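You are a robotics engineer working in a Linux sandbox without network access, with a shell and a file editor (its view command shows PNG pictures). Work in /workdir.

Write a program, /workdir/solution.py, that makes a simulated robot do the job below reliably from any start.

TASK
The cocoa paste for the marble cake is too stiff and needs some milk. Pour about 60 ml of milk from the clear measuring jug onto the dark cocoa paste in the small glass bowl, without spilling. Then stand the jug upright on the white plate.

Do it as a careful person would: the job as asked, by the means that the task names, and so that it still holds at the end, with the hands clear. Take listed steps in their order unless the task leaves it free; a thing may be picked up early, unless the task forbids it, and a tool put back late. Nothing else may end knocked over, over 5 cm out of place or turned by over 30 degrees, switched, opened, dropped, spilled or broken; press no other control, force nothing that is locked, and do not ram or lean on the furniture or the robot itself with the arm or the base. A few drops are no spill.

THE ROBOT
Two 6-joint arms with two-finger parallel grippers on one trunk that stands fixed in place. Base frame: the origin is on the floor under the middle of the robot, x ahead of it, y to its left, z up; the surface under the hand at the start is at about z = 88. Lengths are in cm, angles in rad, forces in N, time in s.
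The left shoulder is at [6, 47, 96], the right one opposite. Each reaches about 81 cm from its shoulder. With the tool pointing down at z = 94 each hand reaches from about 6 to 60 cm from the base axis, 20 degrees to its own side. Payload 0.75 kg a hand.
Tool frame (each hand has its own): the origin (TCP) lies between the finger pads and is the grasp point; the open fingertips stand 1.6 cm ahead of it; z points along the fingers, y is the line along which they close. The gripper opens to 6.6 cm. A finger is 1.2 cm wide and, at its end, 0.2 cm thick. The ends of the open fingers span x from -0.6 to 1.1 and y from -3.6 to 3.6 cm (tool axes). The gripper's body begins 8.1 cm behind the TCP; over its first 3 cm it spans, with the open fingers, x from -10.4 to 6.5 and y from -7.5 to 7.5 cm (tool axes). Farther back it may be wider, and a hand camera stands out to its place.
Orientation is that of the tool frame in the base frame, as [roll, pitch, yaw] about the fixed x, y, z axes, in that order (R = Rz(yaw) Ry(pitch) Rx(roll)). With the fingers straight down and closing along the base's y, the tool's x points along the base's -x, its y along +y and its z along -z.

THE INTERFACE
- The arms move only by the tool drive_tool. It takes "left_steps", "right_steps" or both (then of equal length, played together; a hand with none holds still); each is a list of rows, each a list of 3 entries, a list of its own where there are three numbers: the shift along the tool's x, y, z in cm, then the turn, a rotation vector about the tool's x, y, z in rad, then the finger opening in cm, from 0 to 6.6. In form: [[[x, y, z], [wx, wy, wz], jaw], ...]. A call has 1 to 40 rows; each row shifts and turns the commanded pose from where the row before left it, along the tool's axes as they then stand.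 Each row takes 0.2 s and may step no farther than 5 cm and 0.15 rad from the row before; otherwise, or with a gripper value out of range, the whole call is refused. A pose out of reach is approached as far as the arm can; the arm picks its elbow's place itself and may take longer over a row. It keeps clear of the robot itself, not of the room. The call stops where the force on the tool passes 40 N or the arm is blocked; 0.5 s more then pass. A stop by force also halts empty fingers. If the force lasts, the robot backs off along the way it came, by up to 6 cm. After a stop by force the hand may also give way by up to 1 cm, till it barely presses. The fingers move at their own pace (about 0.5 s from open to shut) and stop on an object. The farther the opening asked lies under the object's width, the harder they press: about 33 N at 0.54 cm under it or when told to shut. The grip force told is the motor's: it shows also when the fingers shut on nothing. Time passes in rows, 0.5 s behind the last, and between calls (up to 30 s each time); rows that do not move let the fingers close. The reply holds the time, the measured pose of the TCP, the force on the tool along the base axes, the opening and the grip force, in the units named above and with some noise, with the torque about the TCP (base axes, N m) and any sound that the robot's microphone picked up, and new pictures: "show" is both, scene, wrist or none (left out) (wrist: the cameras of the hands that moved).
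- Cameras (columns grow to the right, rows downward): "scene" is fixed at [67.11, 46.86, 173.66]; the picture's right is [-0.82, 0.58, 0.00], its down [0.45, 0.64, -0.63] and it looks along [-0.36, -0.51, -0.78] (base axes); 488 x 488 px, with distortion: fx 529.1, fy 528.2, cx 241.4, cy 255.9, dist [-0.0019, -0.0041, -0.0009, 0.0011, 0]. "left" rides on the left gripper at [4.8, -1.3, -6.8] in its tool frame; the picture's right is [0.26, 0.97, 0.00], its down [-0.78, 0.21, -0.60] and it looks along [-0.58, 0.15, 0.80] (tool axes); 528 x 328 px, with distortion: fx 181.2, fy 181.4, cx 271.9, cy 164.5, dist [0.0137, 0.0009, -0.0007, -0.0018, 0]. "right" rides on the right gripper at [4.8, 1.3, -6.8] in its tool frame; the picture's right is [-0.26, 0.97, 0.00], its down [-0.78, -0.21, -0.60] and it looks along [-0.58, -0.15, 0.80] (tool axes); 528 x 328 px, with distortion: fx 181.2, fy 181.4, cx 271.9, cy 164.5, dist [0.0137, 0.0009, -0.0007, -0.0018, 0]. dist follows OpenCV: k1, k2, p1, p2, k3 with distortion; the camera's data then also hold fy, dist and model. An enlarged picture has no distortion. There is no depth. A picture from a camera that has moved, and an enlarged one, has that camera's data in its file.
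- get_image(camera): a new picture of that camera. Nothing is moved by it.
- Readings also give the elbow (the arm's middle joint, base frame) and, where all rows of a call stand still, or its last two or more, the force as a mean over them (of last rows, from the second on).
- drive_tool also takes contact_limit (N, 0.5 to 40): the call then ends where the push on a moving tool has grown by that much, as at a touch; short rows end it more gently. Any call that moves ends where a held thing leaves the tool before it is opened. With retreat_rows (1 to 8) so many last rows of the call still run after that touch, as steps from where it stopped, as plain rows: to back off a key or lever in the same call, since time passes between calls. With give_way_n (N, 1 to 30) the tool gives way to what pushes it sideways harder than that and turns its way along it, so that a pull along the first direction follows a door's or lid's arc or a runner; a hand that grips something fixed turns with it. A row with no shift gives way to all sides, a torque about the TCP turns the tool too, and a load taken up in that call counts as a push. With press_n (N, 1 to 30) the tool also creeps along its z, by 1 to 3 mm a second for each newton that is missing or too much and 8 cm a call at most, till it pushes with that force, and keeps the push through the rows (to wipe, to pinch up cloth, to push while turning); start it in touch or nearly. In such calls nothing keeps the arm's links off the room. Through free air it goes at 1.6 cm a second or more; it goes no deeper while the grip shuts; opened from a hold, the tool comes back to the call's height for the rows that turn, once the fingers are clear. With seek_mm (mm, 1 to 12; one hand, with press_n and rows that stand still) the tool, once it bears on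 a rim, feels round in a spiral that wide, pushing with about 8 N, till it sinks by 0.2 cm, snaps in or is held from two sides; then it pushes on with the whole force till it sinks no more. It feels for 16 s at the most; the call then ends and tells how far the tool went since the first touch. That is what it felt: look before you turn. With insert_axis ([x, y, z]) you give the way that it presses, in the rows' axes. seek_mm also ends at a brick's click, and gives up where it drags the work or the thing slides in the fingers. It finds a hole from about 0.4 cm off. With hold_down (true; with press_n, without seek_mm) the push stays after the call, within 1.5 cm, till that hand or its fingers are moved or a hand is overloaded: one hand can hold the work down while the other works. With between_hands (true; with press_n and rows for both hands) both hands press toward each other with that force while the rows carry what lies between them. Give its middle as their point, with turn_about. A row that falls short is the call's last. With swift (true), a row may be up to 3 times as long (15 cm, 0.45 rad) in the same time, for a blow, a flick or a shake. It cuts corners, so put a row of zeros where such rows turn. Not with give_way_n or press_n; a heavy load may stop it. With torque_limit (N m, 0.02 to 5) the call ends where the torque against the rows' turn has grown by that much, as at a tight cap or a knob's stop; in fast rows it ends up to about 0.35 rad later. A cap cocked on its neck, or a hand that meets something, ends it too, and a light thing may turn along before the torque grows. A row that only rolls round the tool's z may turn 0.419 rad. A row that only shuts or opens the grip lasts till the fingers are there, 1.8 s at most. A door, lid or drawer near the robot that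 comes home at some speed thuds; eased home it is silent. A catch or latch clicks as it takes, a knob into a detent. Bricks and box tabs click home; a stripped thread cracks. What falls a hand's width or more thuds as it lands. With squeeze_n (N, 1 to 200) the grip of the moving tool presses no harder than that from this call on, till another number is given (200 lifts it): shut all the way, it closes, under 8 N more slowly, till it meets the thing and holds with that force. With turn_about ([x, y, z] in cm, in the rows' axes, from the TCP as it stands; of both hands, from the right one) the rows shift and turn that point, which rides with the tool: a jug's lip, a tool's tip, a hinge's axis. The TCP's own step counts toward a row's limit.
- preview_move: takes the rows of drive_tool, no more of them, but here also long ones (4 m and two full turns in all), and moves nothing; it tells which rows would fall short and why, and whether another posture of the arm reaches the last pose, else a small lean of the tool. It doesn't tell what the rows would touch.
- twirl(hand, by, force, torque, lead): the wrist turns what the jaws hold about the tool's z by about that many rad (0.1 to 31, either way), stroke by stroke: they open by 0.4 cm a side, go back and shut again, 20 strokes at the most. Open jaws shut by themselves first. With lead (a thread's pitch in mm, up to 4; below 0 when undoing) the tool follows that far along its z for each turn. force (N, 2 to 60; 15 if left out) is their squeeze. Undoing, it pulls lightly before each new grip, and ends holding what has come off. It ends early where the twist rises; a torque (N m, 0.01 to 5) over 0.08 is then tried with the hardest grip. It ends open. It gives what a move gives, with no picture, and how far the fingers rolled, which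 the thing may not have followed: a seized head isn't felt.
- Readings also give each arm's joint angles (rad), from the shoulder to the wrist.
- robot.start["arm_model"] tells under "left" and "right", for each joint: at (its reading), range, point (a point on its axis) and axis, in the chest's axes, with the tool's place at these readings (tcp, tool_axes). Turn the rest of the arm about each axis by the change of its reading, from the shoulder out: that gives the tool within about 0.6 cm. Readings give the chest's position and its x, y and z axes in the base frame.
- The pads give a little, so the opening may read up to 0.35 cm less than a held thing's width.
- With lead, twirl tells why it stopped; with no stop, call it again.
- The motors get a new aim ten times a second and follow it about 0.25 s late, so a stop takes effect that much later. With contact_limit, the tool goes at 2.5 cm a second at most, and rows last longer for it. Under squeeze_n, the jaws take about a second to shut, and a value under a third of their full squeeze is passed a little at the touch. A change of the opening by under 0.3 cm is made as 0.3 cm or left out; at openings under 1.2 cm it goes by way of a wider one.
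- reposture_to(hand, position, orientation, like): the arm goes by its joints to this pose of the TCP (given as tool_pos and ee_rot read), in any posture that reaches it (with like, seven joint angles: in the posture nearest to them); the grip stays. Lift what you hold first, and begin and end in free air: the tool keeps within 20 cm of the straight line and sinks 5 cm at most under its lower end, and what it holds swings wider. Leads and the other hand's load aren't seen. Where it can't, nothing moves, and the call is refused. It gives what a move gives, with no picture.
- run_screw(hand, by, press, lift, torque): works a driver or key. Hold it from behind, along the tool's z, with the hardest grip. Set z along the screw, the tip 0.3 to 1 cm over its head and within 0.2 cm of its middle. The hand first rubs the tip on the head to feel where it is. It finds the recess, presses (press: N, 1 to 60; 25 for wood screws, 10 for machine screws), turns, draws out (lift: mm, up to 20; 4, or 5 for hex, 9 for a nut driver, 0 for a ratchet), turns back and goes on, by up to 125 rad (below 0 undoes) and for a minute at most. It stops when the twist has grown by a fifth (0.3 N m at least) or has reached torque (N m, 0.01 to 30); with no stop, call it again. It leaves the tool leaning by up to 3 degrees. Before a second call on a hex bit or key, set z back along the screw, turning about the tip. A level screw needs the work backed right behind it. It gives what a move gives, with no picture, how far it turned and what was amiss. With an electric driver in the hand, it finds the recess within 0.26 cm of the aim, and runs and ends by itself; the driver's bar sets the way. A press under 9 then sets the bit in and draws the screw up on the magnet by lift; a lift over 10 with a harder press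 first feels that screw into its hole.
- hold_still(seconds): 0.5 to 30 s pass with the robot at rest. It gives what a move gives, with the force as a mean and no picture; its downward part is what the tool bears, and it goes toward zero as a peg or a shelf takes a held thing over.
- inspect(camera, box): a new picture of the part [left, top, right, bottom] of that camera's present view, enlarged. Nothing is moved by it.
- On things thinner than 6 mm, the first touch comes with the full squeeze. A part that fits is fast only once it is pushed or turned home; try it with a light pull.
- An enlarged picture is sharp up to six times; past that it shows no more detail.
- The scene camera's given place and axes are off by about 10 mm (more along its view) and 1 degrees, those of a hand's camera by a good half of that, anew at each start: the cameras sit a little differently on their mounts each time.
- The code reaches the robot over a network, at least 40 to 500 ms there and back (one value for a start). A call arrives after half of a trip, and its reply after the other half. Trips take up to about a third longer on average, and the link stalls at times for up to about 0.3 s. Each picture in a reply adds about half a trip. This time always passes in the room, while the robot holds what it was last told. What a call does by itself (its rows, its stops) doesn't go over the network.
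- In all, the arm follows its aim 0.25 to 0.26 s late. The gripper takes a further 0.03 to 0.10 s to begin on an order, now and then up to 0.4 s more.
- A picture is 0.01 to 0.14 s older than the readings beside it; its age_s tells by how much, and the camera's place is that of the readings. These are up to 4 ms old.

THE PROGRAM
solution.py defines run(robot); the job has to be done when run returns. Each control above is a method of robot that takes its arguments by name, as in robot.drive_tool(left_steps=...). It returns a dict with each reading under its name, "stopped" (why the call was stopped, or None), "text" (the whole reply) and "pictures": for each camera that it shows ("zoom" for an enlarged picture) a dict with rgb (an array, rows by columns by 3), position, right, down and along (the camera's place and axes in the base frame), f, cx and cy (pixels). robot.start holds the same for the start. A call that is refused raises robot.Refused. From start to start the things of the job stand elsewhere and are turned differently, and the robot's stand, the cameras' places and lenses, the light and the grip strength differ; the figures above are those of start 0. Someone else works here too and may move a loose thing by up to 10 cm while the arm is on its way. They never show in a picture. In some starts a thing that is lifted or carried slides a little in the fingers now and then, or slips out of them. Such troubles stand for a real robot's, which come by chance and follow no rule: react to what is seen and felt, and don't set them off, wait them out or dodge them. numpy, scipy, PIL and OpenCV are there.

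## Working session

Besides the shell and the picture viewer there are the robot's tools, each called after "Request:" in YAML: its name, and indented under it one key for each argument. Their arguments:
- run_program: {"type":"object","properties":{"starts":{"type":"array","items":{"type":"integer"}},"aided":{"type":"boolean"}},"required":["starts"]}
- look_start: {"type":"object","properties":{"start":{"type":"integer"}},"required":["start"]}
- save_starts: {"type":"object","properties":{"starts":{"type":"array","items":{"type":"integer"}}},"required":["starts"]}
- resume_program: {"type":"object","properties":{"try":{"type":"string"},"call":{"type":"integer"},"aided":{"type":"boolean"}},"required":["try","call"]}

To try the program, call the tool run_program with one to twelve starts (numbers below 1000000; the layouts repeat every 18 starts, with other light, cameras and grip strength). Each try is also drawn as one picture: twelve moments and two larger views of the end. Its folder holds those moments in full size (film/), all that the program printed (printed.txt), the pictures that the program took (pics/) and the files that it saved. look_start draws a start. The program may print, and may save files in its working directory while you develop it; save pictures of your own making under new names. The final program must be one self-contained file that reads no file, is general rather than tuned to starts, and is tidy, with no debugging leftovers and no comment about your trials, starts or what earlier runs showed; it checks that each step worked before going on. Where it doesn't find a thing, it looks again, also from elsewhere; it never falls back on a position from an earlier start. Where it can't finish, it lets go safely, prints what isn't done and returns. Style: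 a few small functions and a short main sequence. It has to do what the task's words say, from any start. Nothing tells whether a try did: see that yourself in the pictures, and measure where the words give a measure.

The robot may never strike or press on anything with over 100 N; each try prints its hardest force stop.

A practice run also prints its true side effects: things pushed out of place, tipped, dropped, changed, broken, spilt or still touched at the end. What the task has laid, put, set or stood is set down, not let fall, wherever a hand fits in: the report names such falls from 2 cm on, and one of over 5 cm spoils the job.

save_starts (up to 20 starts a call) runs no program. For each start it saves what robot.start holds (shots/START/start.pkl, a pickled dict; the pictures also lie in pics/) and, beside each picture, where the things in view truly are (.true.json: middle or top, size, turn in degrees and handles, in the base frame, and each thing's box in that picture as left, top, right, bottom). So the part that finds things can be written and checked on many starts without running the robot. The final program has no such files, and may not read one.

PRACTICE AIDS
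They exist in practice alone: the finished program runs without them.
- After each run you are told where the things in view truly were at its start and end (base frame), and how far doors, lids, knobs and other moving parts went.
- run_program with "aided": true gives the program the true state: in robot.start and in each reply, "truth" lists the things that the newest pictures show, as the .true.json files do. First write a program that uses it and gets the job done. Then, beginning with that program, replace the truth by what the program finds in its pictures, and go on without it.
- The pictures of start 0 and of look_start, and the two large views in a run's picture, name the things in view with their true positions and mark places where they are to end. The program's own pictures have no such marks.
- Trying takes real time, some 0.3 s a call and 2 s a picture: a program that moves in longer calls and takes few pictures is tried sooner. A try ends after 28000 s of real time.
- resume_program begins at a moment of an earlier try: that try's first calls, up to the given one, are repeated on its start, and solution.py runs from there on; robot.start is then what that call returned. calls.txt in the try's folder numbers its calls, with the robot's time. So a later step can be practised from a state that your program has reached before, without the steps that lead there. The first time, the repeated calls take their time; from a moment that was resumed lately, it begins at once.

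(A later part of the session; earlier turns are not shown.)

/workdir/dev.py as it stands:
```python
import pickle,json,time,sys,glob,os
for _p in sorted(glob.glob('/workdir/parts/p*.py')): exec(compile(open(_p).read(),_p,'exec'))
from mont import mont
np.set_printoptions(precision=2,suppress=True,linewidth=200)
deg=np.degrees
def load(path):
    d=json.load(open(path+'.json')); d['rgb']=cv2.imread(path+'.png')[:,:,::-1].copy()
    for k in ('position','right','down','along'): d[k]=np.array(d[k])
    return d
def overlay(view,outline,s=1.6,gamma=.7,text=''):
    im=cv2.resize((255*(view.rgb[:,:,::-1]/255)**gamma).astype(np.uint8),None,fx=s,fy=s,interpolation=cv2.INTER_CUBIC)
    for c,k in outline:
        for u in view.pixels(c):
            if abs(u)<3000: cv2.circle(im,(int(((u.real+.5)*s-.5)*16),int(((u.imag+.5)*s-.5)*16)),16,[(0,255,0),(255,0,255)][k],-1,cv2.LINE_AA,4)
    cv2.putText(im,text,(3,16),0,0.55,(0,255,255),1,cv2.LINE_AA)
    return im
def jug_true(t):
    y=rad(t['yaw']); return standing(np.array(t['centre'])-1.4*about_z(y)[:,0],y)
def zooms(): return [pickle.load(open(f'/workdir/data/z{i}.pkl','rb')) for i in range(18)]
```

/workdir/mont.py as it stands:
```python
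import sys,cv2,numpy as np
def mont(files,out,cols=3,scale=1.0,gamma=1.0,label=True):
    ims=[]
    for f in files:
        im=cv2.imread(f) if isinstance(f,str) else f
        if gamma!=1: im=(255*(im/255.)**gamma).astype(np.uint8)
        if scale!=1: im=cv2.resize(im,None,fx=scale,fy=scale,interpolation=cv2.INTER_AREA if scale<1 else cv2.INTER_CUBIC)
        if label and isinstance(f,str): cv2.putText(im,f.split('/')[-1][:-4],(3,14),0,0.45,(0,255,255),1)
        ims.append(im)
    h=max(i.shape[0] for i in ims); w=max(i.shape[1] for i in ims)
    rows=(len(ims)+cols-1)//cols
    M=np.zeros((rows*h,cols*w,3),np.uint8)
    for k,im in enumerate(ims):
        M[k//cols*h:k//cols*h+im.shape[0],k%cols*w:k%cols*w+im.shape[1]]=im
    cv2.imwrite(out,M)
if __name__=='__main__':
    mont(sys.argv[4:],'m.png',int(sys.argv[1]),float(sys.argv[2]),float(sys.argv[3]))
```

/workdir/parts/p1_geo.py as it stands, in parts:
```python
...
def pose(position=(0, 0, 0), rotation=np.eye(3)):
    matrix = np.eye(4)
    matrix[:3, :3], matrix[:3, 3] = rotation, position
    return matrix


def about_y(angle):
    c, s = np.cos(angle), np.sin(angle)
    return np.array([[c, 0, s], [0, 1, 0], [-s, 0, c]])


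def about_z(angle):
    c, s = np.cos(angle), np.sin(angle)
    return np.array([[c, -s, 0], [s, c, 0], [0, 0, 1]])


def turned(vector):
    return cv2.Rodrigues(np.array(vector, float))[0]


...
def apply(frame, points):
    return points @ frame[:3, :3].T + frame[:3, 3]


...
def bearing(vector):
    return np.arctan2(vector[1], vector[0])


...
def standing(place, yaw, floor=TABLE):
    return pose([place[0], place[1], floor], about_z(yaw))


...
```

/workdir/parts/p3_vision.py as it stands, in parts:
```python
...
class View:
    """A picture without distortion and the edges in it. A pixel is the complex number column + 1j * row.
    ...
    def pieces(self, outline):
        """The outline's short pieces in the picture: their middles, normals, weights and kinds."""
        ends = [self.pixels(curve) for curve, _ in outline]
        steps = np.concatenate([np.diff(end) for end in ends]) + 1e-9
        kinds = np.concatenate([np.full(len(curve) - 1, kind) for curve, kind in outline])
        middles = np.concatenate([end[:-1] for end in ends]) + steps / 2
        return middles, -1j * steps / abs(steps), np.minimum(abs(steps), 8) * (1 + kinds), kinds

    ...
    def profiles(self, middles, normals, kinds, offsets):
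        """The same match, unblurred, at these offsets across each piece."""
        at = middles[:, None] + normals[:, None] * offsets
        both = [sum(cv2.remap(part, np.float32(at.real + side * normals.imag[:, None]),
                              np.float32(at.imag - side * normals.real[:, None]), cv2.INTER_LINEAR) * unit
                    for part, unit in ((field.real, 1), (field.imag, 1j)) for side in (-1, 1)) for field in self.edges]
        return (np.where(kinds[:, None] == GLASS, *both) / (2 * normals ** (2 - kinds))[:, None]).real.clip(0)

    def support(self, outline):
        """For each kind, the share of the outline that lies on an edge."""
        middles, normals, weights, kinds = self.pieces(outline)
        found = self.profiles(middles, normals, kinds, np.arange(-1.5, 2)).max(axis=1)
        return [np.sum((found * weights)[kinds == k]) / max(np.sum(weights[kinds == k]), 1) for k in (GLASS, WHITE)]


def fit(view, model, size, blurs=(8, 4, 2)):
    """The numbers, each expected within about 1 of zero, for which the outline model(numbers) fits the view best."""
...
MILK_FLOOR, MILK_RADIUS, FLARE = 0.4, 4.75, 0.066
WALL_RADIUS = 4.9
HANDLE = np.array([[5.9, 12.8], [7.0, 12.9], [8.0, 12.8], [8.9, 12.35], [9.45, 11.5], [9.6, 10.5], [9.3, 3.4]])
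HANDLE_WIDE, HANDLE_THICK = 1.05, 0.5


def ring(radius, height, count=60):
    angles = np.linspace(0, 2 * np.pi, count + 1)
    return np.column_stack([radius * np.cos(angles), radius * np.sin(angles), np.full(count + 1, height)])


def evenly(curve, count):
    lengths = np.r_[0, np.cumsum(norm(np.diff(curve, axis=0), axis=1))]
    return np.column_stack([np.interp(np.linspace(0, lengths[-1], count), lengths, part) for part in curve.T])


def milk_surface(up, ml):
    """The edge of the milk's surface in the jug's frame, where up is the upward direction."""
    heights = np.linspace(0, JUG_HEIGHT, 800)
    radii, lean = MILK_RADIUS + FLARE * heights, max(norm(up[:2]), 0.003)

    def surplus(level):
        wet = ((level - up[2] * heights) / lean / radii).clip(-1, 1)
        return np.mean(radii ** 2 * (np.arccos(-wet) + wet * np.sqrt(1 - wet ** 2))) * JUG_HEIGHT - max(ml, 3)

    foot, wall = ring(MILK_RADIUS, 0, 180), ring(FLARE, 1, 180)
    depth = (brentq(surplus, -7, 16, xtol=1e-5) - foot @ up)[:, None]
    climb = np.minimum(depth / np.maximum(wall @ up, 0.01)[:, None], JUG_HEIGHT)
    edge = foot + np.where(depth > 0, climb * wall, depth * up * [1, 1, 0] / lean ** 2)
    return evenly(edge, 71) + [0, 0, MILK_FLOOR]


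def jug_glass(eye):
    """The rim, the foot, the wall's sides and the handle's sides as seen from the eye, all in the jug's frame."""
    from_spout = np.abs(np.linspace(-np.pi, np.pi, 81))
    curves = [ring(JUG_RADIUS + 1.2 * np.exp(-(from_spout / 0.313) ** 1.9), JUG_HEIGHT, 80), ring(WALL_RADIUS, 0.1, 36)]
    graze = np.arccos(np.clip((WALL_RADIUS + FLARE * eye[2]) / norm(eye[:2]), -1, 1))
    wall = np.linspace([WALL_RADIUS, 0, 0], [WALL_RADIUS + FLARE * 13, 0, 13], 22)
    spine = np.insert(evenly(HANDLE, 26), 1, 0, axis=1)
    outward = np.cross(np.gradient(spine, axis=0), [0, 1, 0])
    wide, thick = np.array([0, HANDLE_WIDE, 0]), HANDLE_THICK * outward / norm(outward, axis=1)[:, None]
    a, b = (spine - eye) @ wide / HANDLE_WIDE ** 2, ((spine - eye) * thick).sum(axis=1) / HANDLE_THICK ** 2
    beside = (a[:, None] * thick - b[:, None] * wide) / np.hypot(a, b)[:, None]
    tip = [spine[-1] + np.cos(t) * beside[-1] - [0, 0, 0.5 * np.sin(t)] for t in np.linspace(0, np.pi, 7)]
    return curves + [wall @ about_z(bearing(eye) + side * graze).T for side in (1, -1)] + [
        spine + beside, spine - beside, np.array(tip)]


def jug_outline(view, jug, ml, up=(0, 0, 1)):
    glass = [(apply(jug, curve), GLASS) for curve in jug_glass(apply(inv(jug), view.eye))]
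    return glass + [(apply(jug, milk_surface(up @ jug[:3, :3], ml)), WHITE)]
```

View /workdir/m.png

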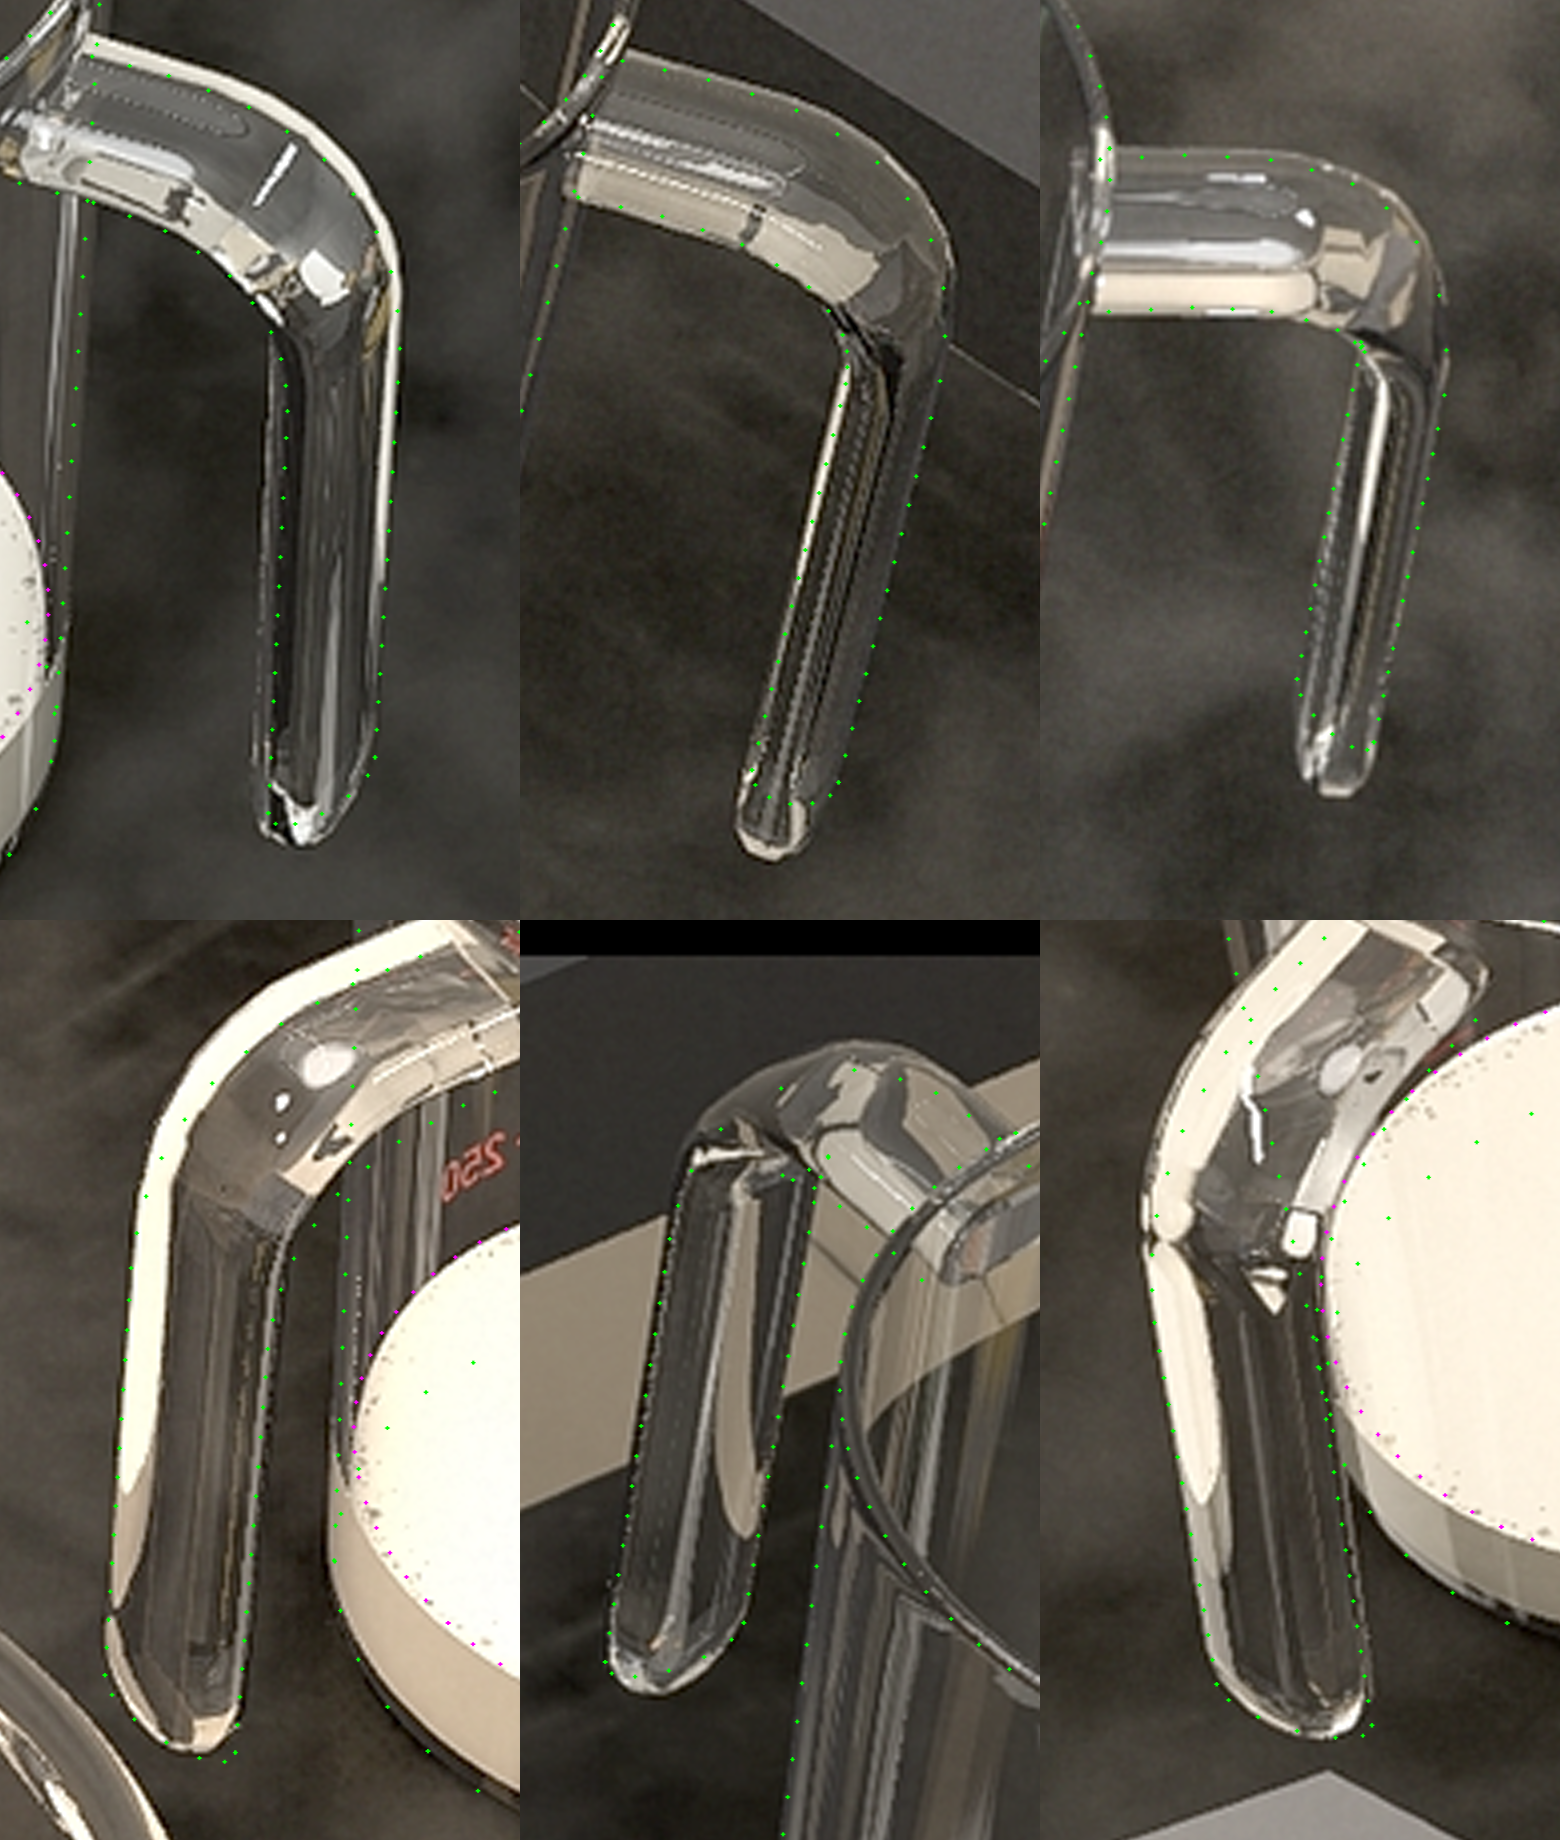

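```bash
cd /workdir && python3 - <<'EOF'
s=open('parts/p3_vision.py').read()
a=s.index("def jug_glass(eye):"); b=s.index("def jug_outline(")
s=s[:a]+'''def handle_outline(eye):
    """Down one side of the flat, rounded handle as the eye sees it, round its end and up the other side."""
    spine = np.insert(evenly(HANDLE, 26), 1, 0, axis=1)
    sides = unit(np.cross(np.gradient(spine, axis=0), spine - eye))
    turn = np.linspace(0, np.pi, 9)[1:-1, None]
    end = np.cos(turn) * sides[-1] + np.sin(turn) * unit(np.cross(spine[-1] - eye, sides[-1]))
    normals = np.vstack([sides, end, -sides[::-1]])
    flat = np.tanh(4 * normals) * [0, HANDLE_FLAT, 0]
    return np.vstack([spine, np.tile(spine[-1], (7, 1)), spine[::-1]]) + HANDLE_ROUND * normals + flat


def jug_glass(eye):
    """The rim, the foot, the wall's sides and the handle as the eye sees them, all in the jug's frame."""
    from_spout = np.abs(np.linspace(-np.pi, np.pi, 81))
    rim = ring(JUG_RADIUS + SPOUT[0] * np.exp(-(from_spout / SPOUT[1]) ** SPOUT[2]), JUG_HEIGHT, 80)
    graze = np.arccos(np.clip((WALL_RADIUS + FLARE * eye[2]) / norm(eye[:2]), -1, 1))
    wall = np.linspace([WALL_RADIUS, 0, 0], [WALL_RADIUS + FLARE * 13, 0, 13], 22)
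    return [rim, ring(FOOT[0], FOOT[1], 36), handle_outline(eye),
            *(wall @ about_z(bearing(eye) + side * graze).T for side in (1, -1))]


'''+s[b:]
s=s.replace("HANDLE_WIDE, HANDLE_THICK = 1.05, 0.5","HANDLE_FLAT, HANDLE_ROUND = 0.7, 0.43\nSPOUT=(1.2,.313,1.9)\nFOOT=(4.8,.2)")
s=s.replace("def ring(","def unit(vectors):\n    return vectors / norm(vectors, axis=-1, keepdims=True)\n\n\ndef ring(")
s=s.replace("cv2.INTER_LINEAR) * unit\n                    for part, unit in","cv2.INTER_LINEAR) * factor\n                    for part, factor in")
open('parts/p3_vision.py','w').write(s)
EOF
cat > t5.py <<'EOF'
from dev import *
import dev
# initial fits for tilted + hand views
out=[]; data=[]
def fitjug(v,J0,ml0,pos,depth,turn,dml,blurs=(16,8,4,2)):
    ray=unit(apply(J0,np.array([0,0,7.]))-v.eye)
    def st(x): return pose(x[:3]*pos+ray*x[3]*depth)@J0@pose([0,0,7],turned(x[4:7]*rad(turn)))@pose([0,0,-7]),ml0+dml*x[7]
    x=fit(v,lambda x:jug_outline(v,*st(x)),8,blurs); return st(x)
def tilted(c,yaw,t): return pose(c,about_z(rad(yaw))@about_y(-rad(t)))@pose([-1,0,-7.2])
J=tilted([50.6,-5.5,106.6],42,67); ml=100
for n in (22,28,34,40,46,52,58,64):
    v=View(load(f'runs/008_start9/pics/0{n}_zoom'))
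    J,ml=fitjug(v,J,ml,1.2 if n==22 else .5,2,[3,3,3],15); o=jug_outline(v,J,ml)
    print(n,J[:3,3],'tilt %.1f ml %.0f'%(deg(np.arccos(J[2,2])),ml),np.array(v.support(o))); data.append((f'runs/008_start9/pics/0{n}_zoom',J,ml)); out.append(overlay(v,o,1.2))
t=[t for t in json.load(open('shots/5/pics/000_scene.true.json'))['things'] if t['name']=='measuring jug'][0]
J=jug_true(t); ml=130
for n in ('007','012','016'):
    v=View(load(f'runs/009_start5/pics/{n}_zoom'))
    J,ml=fitjug(v,J,ml,1,.1,[3,3,4],10); o=jug_outline(v,J,ml)
    print(n,J[:3,3],'tilt %.1f yaw %.1f ml %.0f'%(deg(np.arccos(J[2,2])),deg(bearing(J[:3,0])),ml),np.array(v.support(o)),t); data.append((f'runs/009_start5/pics/{n}_zoom',J,ml)); out.append(overlay(v,o,1.1))
pickle.dump(data,open('data/fit3.pkl','wb'))
mont(out[:1]+out[2:3]+out[4:],'m.png',3)
EOF
python3 t5.py
```

```text
22 [ 54.61  -1.8  102.6 ] tilt 66.9 ml 104 [0.72 0.75]
28 [ 55.05  -1.07 102.65] tilt 70.3 ml 96 [0.71 0.72]
34 [ 55.46  -0.74 103.07] tilt 72.9 ml 78 [0.71 0.74]
40 [ 55.7   -1.04 103.84] tilt 75.0 ml 57 [0.72 0.71]
46 [ 55.45  -1.02 104.62] tilt 76.9 ml 41 [0.72 0.72]
52 [ 55.21  -0.81 105.06] tilt 78.7 ml 27 [0.73 0.68]
58 [ 55.1   -0.88 105.74] tilt 81.0 ml 15 [0.74 0.63]
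64 [ 54.9   -0.96 106.4 ] tilt 83.3 ml 5 [0.77 0.59]
007 [37.88 11.97 87.38] tilt 0.9 yaw -179.4 ml 124 [0.48 0.74] {'name': 'measuring jug', 'centre': [37.3, 11.7, 95.2], 'size': [17.3, 12.0, 14.5], 'yaw': -173.0, 'tilt': 0, 'foot_top_z': [88.0, 102.5], 'handles': [[29.3, 10.8, 96.0]], 'box': [264, 274, 344, 374]}
012 [37.8  11.84 87.64] tilt 1.1 yaw -179.5 ml 117 [0.38 0.62] {'name': 'measuring jug', 'centre': [37.3, 11.7, 95.2], 'size': [17.3, 12.0, 14.5], 'yaw': -173.0, 'tilt': 0, 'foot_top_z': [88.0, 102.5], 'handles': [[29.3, 10.8, 96.0]], 'box': [264, 274, 344, 374]}
016 [38.01 11.54 88.09] tilt 3.6 yaw 177.0 ml 106 [0.26 0.32] {'name': 'measuring jug', 'centre': [37.3, 11.7, 95.2], 'size': [17.3, 12.0, 14.5], 'yaw': -173.0, 'tilt': 0, 'foot_top_z': [88.0, 102.5], 'handles': [[29.3, 10.8, 96.0]], 'box': [264, 274, 344, 374]}
```

View /workdir/m.png

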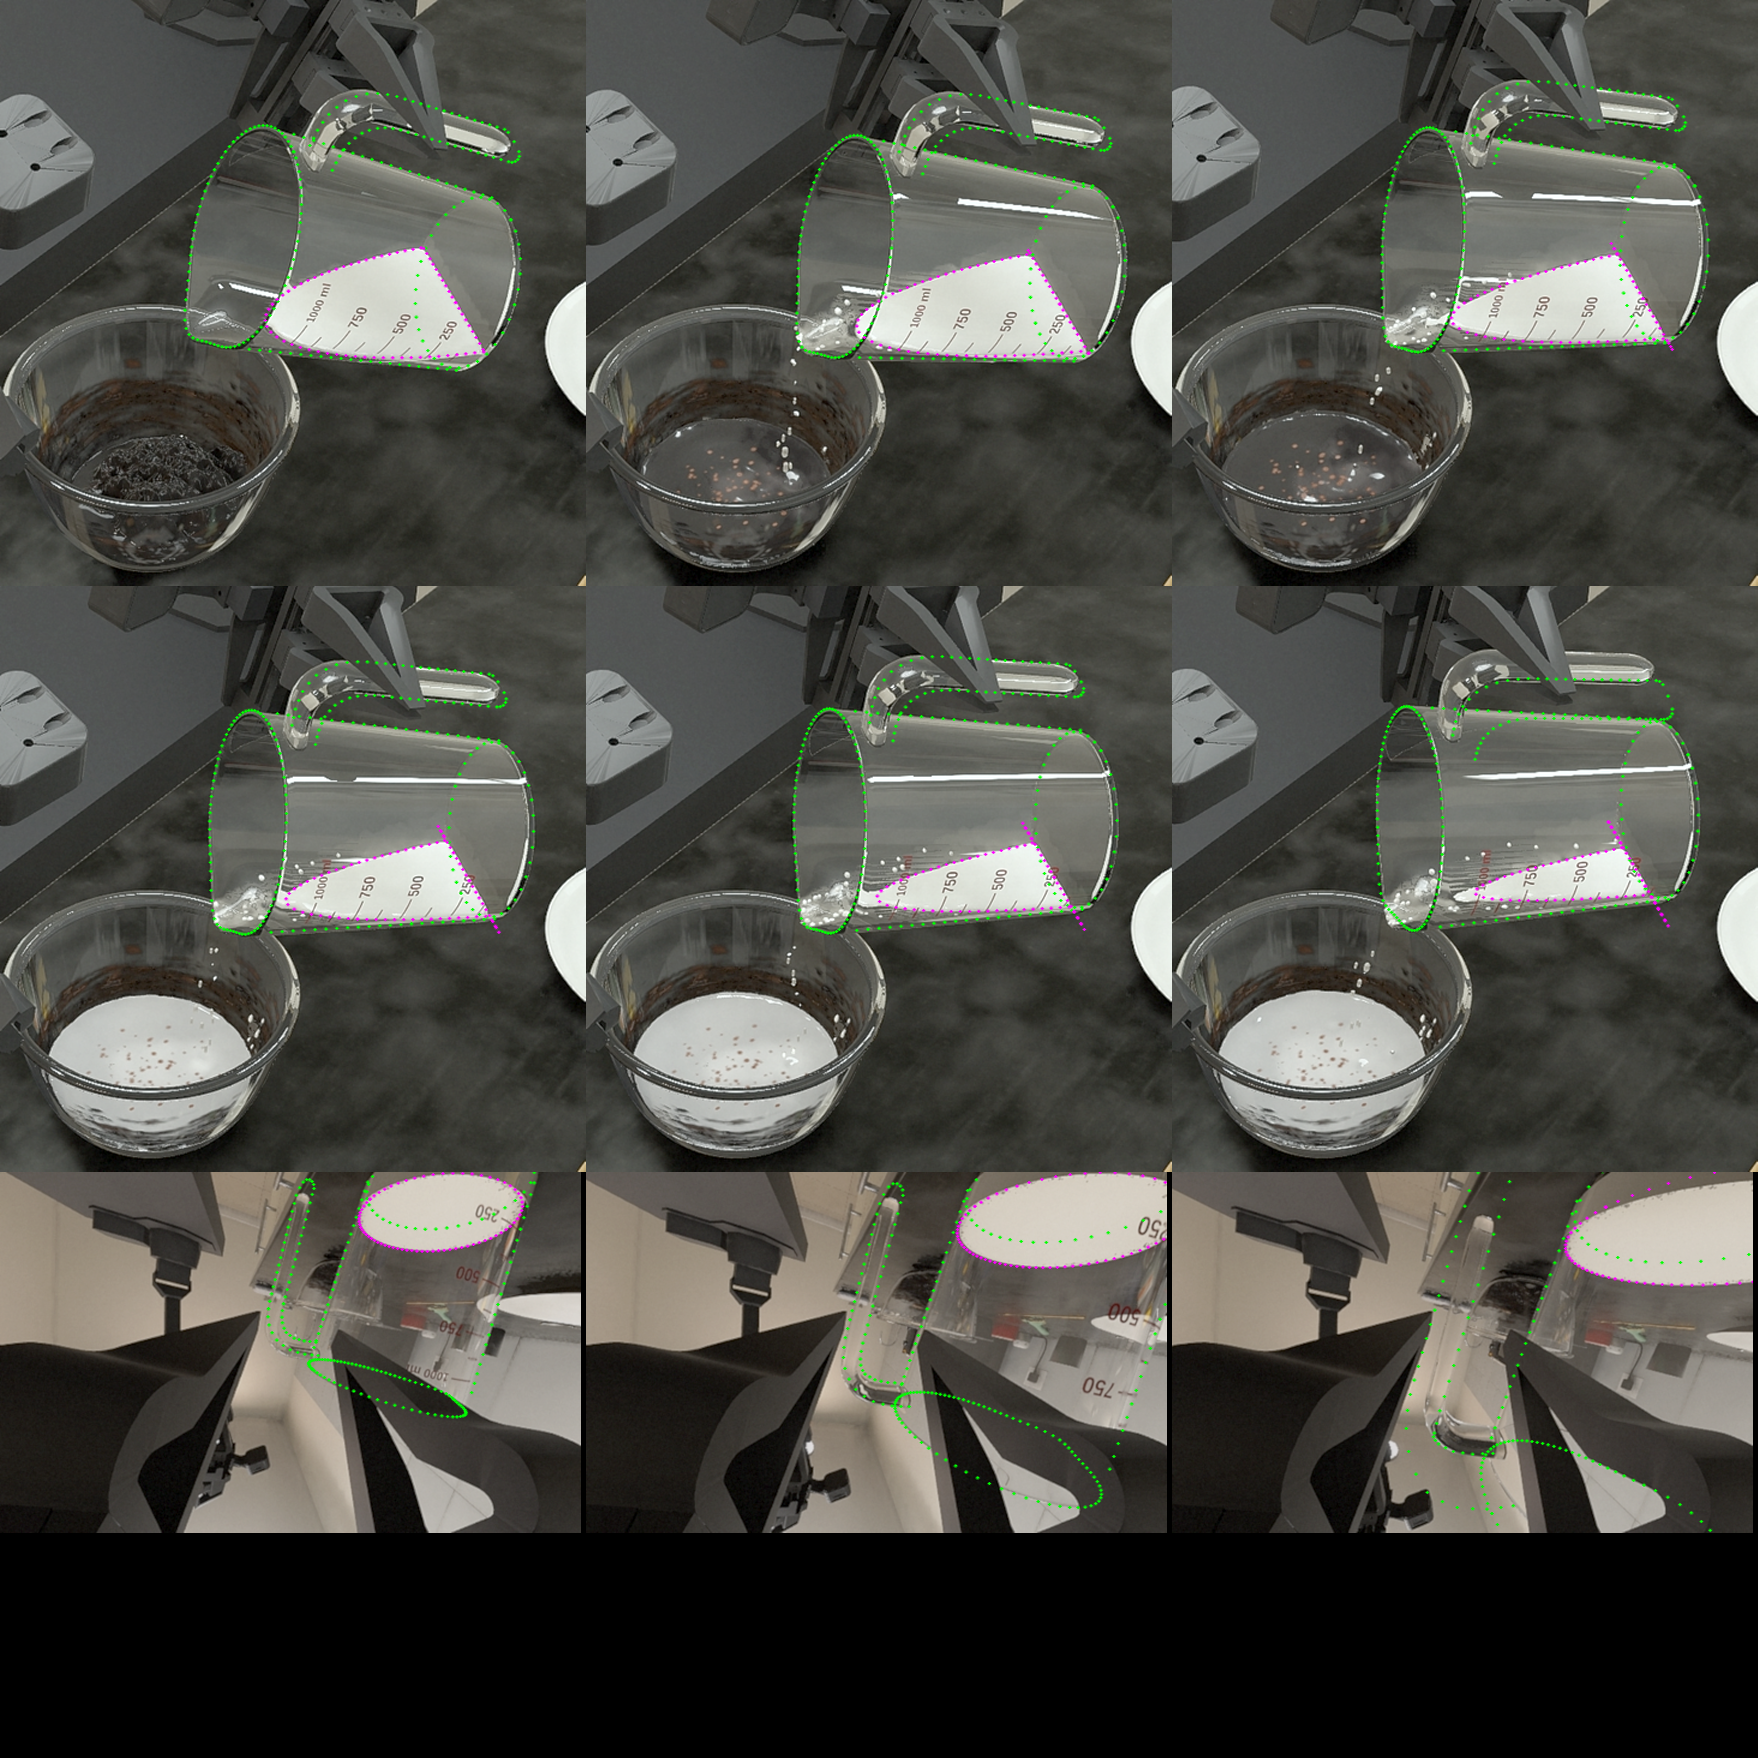

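```bash
cd /workdir && python3 - <<'EOF'
s=open('parts/p3_vision.py').read()
a=s.index("    foot, wall = ring(MILK_RADIUS"); b=s.index("def handle_outline(")
s=s[:a]+'''    level = brentq(surplus, -7, 16, xtol=1e-5)
    angles = bearing(-up) + np.arccos(np.clip(-level / lean / MILK_RADIUS, -1, 1)) * np.linspace(-1, 1, 90)
    outward = np.column_stack([np.cos(angles), np.sin(angles), 0 * angles])
    foot, wall = MILK_RADIUS * outward, FLARE * outward + [0, 0, 1]
    edge = foot + wall * np.minimum((level - foot @ up) / np.maximum(wall @ up, 0.01), JUG_HEIGHT)[:, None]
    return evenly(np.vstack([edge, edge[:1]]), 71) + [0, 0, MILK_FLOOR]


'''+s[b:]
s=s.replace("HANDLE = np.array([[5.9, 12.8], [7.0, 12.9], [8.0, 12.8], [8.9, 12.35], [9.45, 11.5], [9.6, 10.5], [9.3, 3.4]])",
"HANDLE = np.array([[5.9, 13.2], [7.8, 13.2], [8.7, 12.9], [9.35, 12.2], [9.6, 11.2], [9.3, 3.8]])")
open('parts/p3_vision.py','w').write(s)
EOF
cat > cal.py <<'EOF'
import pickle,json,time,sys,glob,os
exec(open('dev.py').read())
Z=zooms(); res=pickle.load(open('data/fit2.pkl','rb')); data=pickle.load(open('data/fit3.pkl','rb'))
items=[]
for z,(J,ml) in zip(Z,res):
    items.append([View(z['measuring jug']),standing(J[:3,3],rad(z['truth']['measuring jug']['yaw']),J[2,3]),ml,[1,1,1.0]])
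for p,J,ml in data[:6]: items.append([View(load(p)),J,ml,[3,3,3]])
for p,J,ml in data[8:10]: items.append([View(load(p)),J,ml,[3,3,3]])
def setshape(s):
    global MILK_FLOOR,MILK_RADIUS,FLARE,WALL_RADIUS,HANDLE,HANDLE_FLAT,HANDLE_ROUND,SPOUT,FOOT,JUG_HEIGHT
    MILK_FLOOR,MILK_RADIUS,FLARE,WALL_RADIUS,HANDLE_FLAT,HANDLE_ROUND=s[:6]; SPOUT=s[6:9]; FOOT=s[9:11]
    z0,z1,r1,R,r2,z2=s[11:17]; t=np.linspace(0,np.pi/2,7)
    HANDLE=np.vstack([[5.9,z0],np.column_stack([r1-R+R*np.sin(t),z1-R+R*np.cos(t)]),[r2,z2]]); JUG_HEIGHT=s[17]
S0=np.array([.4,4.75,.066,4.9,.7,.43,1.2,.313,1.9,4.8,.1,13.2,13.2,9.6,1.9,9.3,3.8,14.4]); SS=np.array([.2,.1,.01,.1,.1,.1,.1,.05,.3,.1,.03,.3,.3,.2,.4,.2,.4,.03]); ns=len(S0)
def state(it,x):
    v,J0,ml0,turn=it
    return pose(x[:3]*3)@J0@pose([0,0,7],turned(x[3:6]*rad(turn)))@pose([0,0,-7]),ml0+30*x[6],turned([x[7]*rad(1),x[8]*rad(1),0])[:,2]
def outl(it,y):
    setshape(S0+SS*y[:ns]); return jug_outline(it[0],*state(it,y[ns:]))
n=len(items); X=np.zeros(ns+9*n); offsets=np.arange(-8,8.1,.5)
for width in (3,3,2.5,2,2,1.5,1.5,1.2,1.2):
    L=[]
    for i,it in enumerate(items):
        idx=np.r_[0:ns,ns+9*i:ns+9*i+9]; y=X[idx]; v=it[0]
        m,nn,w,k=v.pieces(outl(it,y)); A=np.array([((v.pieces(outl(it,y+.01*e))[0]-m)/nn).real/.01 for e in np.eye(len(y))]).T
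        L.append((idx,y,A,w,v.profiles(m,nn,k,offsets)**2+1e-6))
    for _ in range(25):
        H=np.eye(len(X)); b=np.zeros(len(X))
        for idx,y,A,w,P in L:
            near=P*np.exp(-.5*((offsets-(A@(X[idx]-y))[:,None])/width)**2)+1e-12
            tr=.1*w*near.sum(1)/width**3; aims=near@offsets/near.sum(1)+A@y
            H[np.ix_(idx,idx)]+=A.T*tr@A; b[idx]+=A.T@(tr*aims)
        X=np.linalg.solve(H,b)
    print(width,np.round(S0+SS*X[:ns],3).tolist())
out=[]
for i,it in enumerate(items):
    y=X[np.r_[0:ns,ns+9*i:ns+9*i+9]]; o=outl(it,y); J,ml,up=state(it,y[ns:])
    print(i,'z %.1f ml %.0f tilt %.1f'%(J[2,3],ml,deg(np.arccos(J[2,2]))),y[ns+3:],np.array(it[0].support(o))); out.append(overlay(it[0],o,1.3))
print(HANDLE)
mont([out[k] for k in (0,3,6,11,14,20,22,24,25)],'m.png',3)
pickle.dump([state(it,X[ns+9*i:ns+9*i+9]) for i,it in enumerate(items)],open('data/cal.pkl','wb'))
EOF
python3 cal.py
```

```text
3 [0.051, 4.789, 0.065, 4.867, 0.651, 0.386, 1.21, 0.313, 1.868, 4.949, 0.138, 13.237, 13.338, 9.631, 1.803, 9.326, 3.553, 14.368]
3 [0.033, 4.801, 0.062, 4.867, 0.633, 0.384, 1.209, 0.303, 1.889, 5.019, 0.149, 13.228, 13.34, 9.625, 1.785, 9.327, 3.44, 14.358]
2.5 [0.027, 4.792, 0.062, 4.871, 0.623, 0.407, 1.218, 0.302, 1.875, 5.047, 0.161, 13.2, 13.322, 9.628, 1.851, 9.319, 3.425, 14.347]
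2 [0.017, 4.818, 0.061, 4.865, 0.618, 0.429, 1.243, 0.301, 1.801, 5.059, 0.169, 13.183, 13.31, 9.622, 1.887, 9.301, 3.407, 14.339]
2 [0.02, 4.805, 0.062, 4.858, 0.619, 0.429, 1.247, 0.302, 1.789, 5.069, 0.168, 13.184, 13.306, 9.632, 1.893, 9.304, 3.387, 14.34]
1.5 [0.064, 4.808, 0.064, 4.824, 0.608, 0.45, 1.259, 0.303, 1.73, 5.075, 0.18, 13.175, 13.296, 9.606, 1.902, 9.277, 3.41, 14.327]
1.5 [0.068, 4.803, 0.064, 4.823, 0.607, 0.45, 1.258, 0.304, 1.727, 5.079, 0.176, 13.184, 13.296, 9.606, 1.897, 9.278, 3.4, 14.331]
1.2 [0.101, 4.801, 0.065, 4.808, 0.592, 0.468, 1.25, 0.304, 1.745, 5.082, 0.183, 13.176, 13.288, 9.584, 1.888, 9.259, 3.429, 14.324]
1.2 [0.098, 4.804, 0.065, 4.808, 0.588, 0.47, 1.244, 0.303, 1.759, 5.084, 0.186, 13.177, 13.286, 9.582, 1.892, 9.259, 3.433, 14.321]
0 z 88.5 ml 109 tilt 1.1 [ 1.14  0.05  0.43 -0.48 -2.85  1.2 ] [0.77 0.62]
1 z 88.3 ml 98 tilt 1.1 [ 0.01  1.08  0.48 -0.41 -1.32 -0.26] [0.84 0.81]
2 z 88.5 ml 95 tilt 1.1 [ 0.74  0.77  0.35 -0.36 -1.78 -0.33] [0.85 0.79]
3 z 87.7 ml 135 tilt 0.3 [ 0.33  0.06  0.09 -0.17  0.82  0.17] [0.78 0.8 ]
4 z 87.3 ml 124 tilt 0.9 [-0.08 -0.86  0.18 -0.16  0.99 -0.46] [0.72 0.75]
5 z 87.5 ml 122 tilt 1.7 [ 1.41 -1.   -0.23 -0.46 -0.29  1.21] [0.79 0.68]
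6 z 86.9 ml 97 tilt 0.9 [ 0.26 -0.89 -0.19  0.01 -0.34  0.12] [0.77 0.74]
7 z 87.4 ml 96 tilt 0.7 [ 0.69 -0.28  0.24 -0.69 -2.84  1.1 ] [0.85 0.71]
8 z 88.2 ml 129 tilt 0.8 [ 0.75  0.15  2.02 -0.08 -0.54  0.58] [0.86 0.76]
9 z 87.2 ml 111 tilt 0.4 [ 0.36 -0.24  1.29  0.26  0.05  0.05] [0.75 0.81]
10 z 87.5 ml 131 tilt 1.7 [-1.56 -0.62 -0.48 -0.42 -0.43  0.94] [0.73 0.74]
11 z 88.3 ml 136 tilt 0.9 [-0.11  0.91  0.11 -0.12  0.77 -0.16] [0.83 0.83]
12 z 87.8 ml 89 tilt 0.0 [-0.   -0.01  1.28  0.   -0.15 -0.3 ] [0.74 0.72]
13 z 88.4 ml 113 tilt 1.0 [-0.22  0.94  0.99 -0.61 -2.81 -0.98] [0.85 0.67]
14 z 90.2 ml 126 tilt 1.8 [-1.69 -0.48  0.44 -0.49  1.12  1.09] [0.83 0.78]
15 z 88.5 ml 141 tilt 1.3 [-1.09  0.74 -0.91 -0.81 -2.11  2.69] [0.79 0.7 ]
16 z 87.5 ml 138 tilt 1.5 [-0.46 -1.38 -0.66 -0.47 -1.97  2.96] [0.79 0.74]
17 z 89.8 ml 126 tilt 1.3 [-0.87  1.02  0.92 -0.2  -2.4   1.03] [0.84 0.68]
18 z 102.3 ml 100 tilt 67.1 [ 0.07 -0.06  0.27 -0.11  0.77  0.86] [0.78 0.77]
19 z 102.6 ml 94 tilt 70.3 [-0.03 -0.    0.2  -0.04  0.54  1.15] [0.78 0.74]
20 z 103.1 ml 76 tilt 72.7 [-0.01  0.06  0.12 -0.05  0.2   1.19] [0.78 0.77]
21 z 103.5 ml 56 tilt 74.9 [ 0.07  0.02  0.24 -0.05  0.11  0.92] [0.77 0.75]
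22 z 104.4 ml 40 tilt 76.8 [ 0.07  0.03  0.26 -0.05  0.52  0.86] [0.78 0.75]
23 z 105.0 ml 26 tilt 78.6 [ 0.06  0.03  0.18 -0.04  0.44  1.25] [0.78 0.76]
24 z 87.5 ml 139 tilt 1.0 [0.55 0.13 0.35 0.52 1.43 0.29] [0.5  0.74]
25 z 87.8 ml 126 tilt 1.6 [-0.07  0.33  1.9   0.29  1.13 -0.32] [0.44 0.63]
[[ 5.9  13.18]
 [ 7.69 13.29]
 [ 8.18 13.22]
 [ 8.64 13.03]
 [ 9.03 12.73]
 [ 9.33 12.34]
 [ 9.52 11.88]
 [ 9.58 11.39]
 [ 9.26  3.43]]
```

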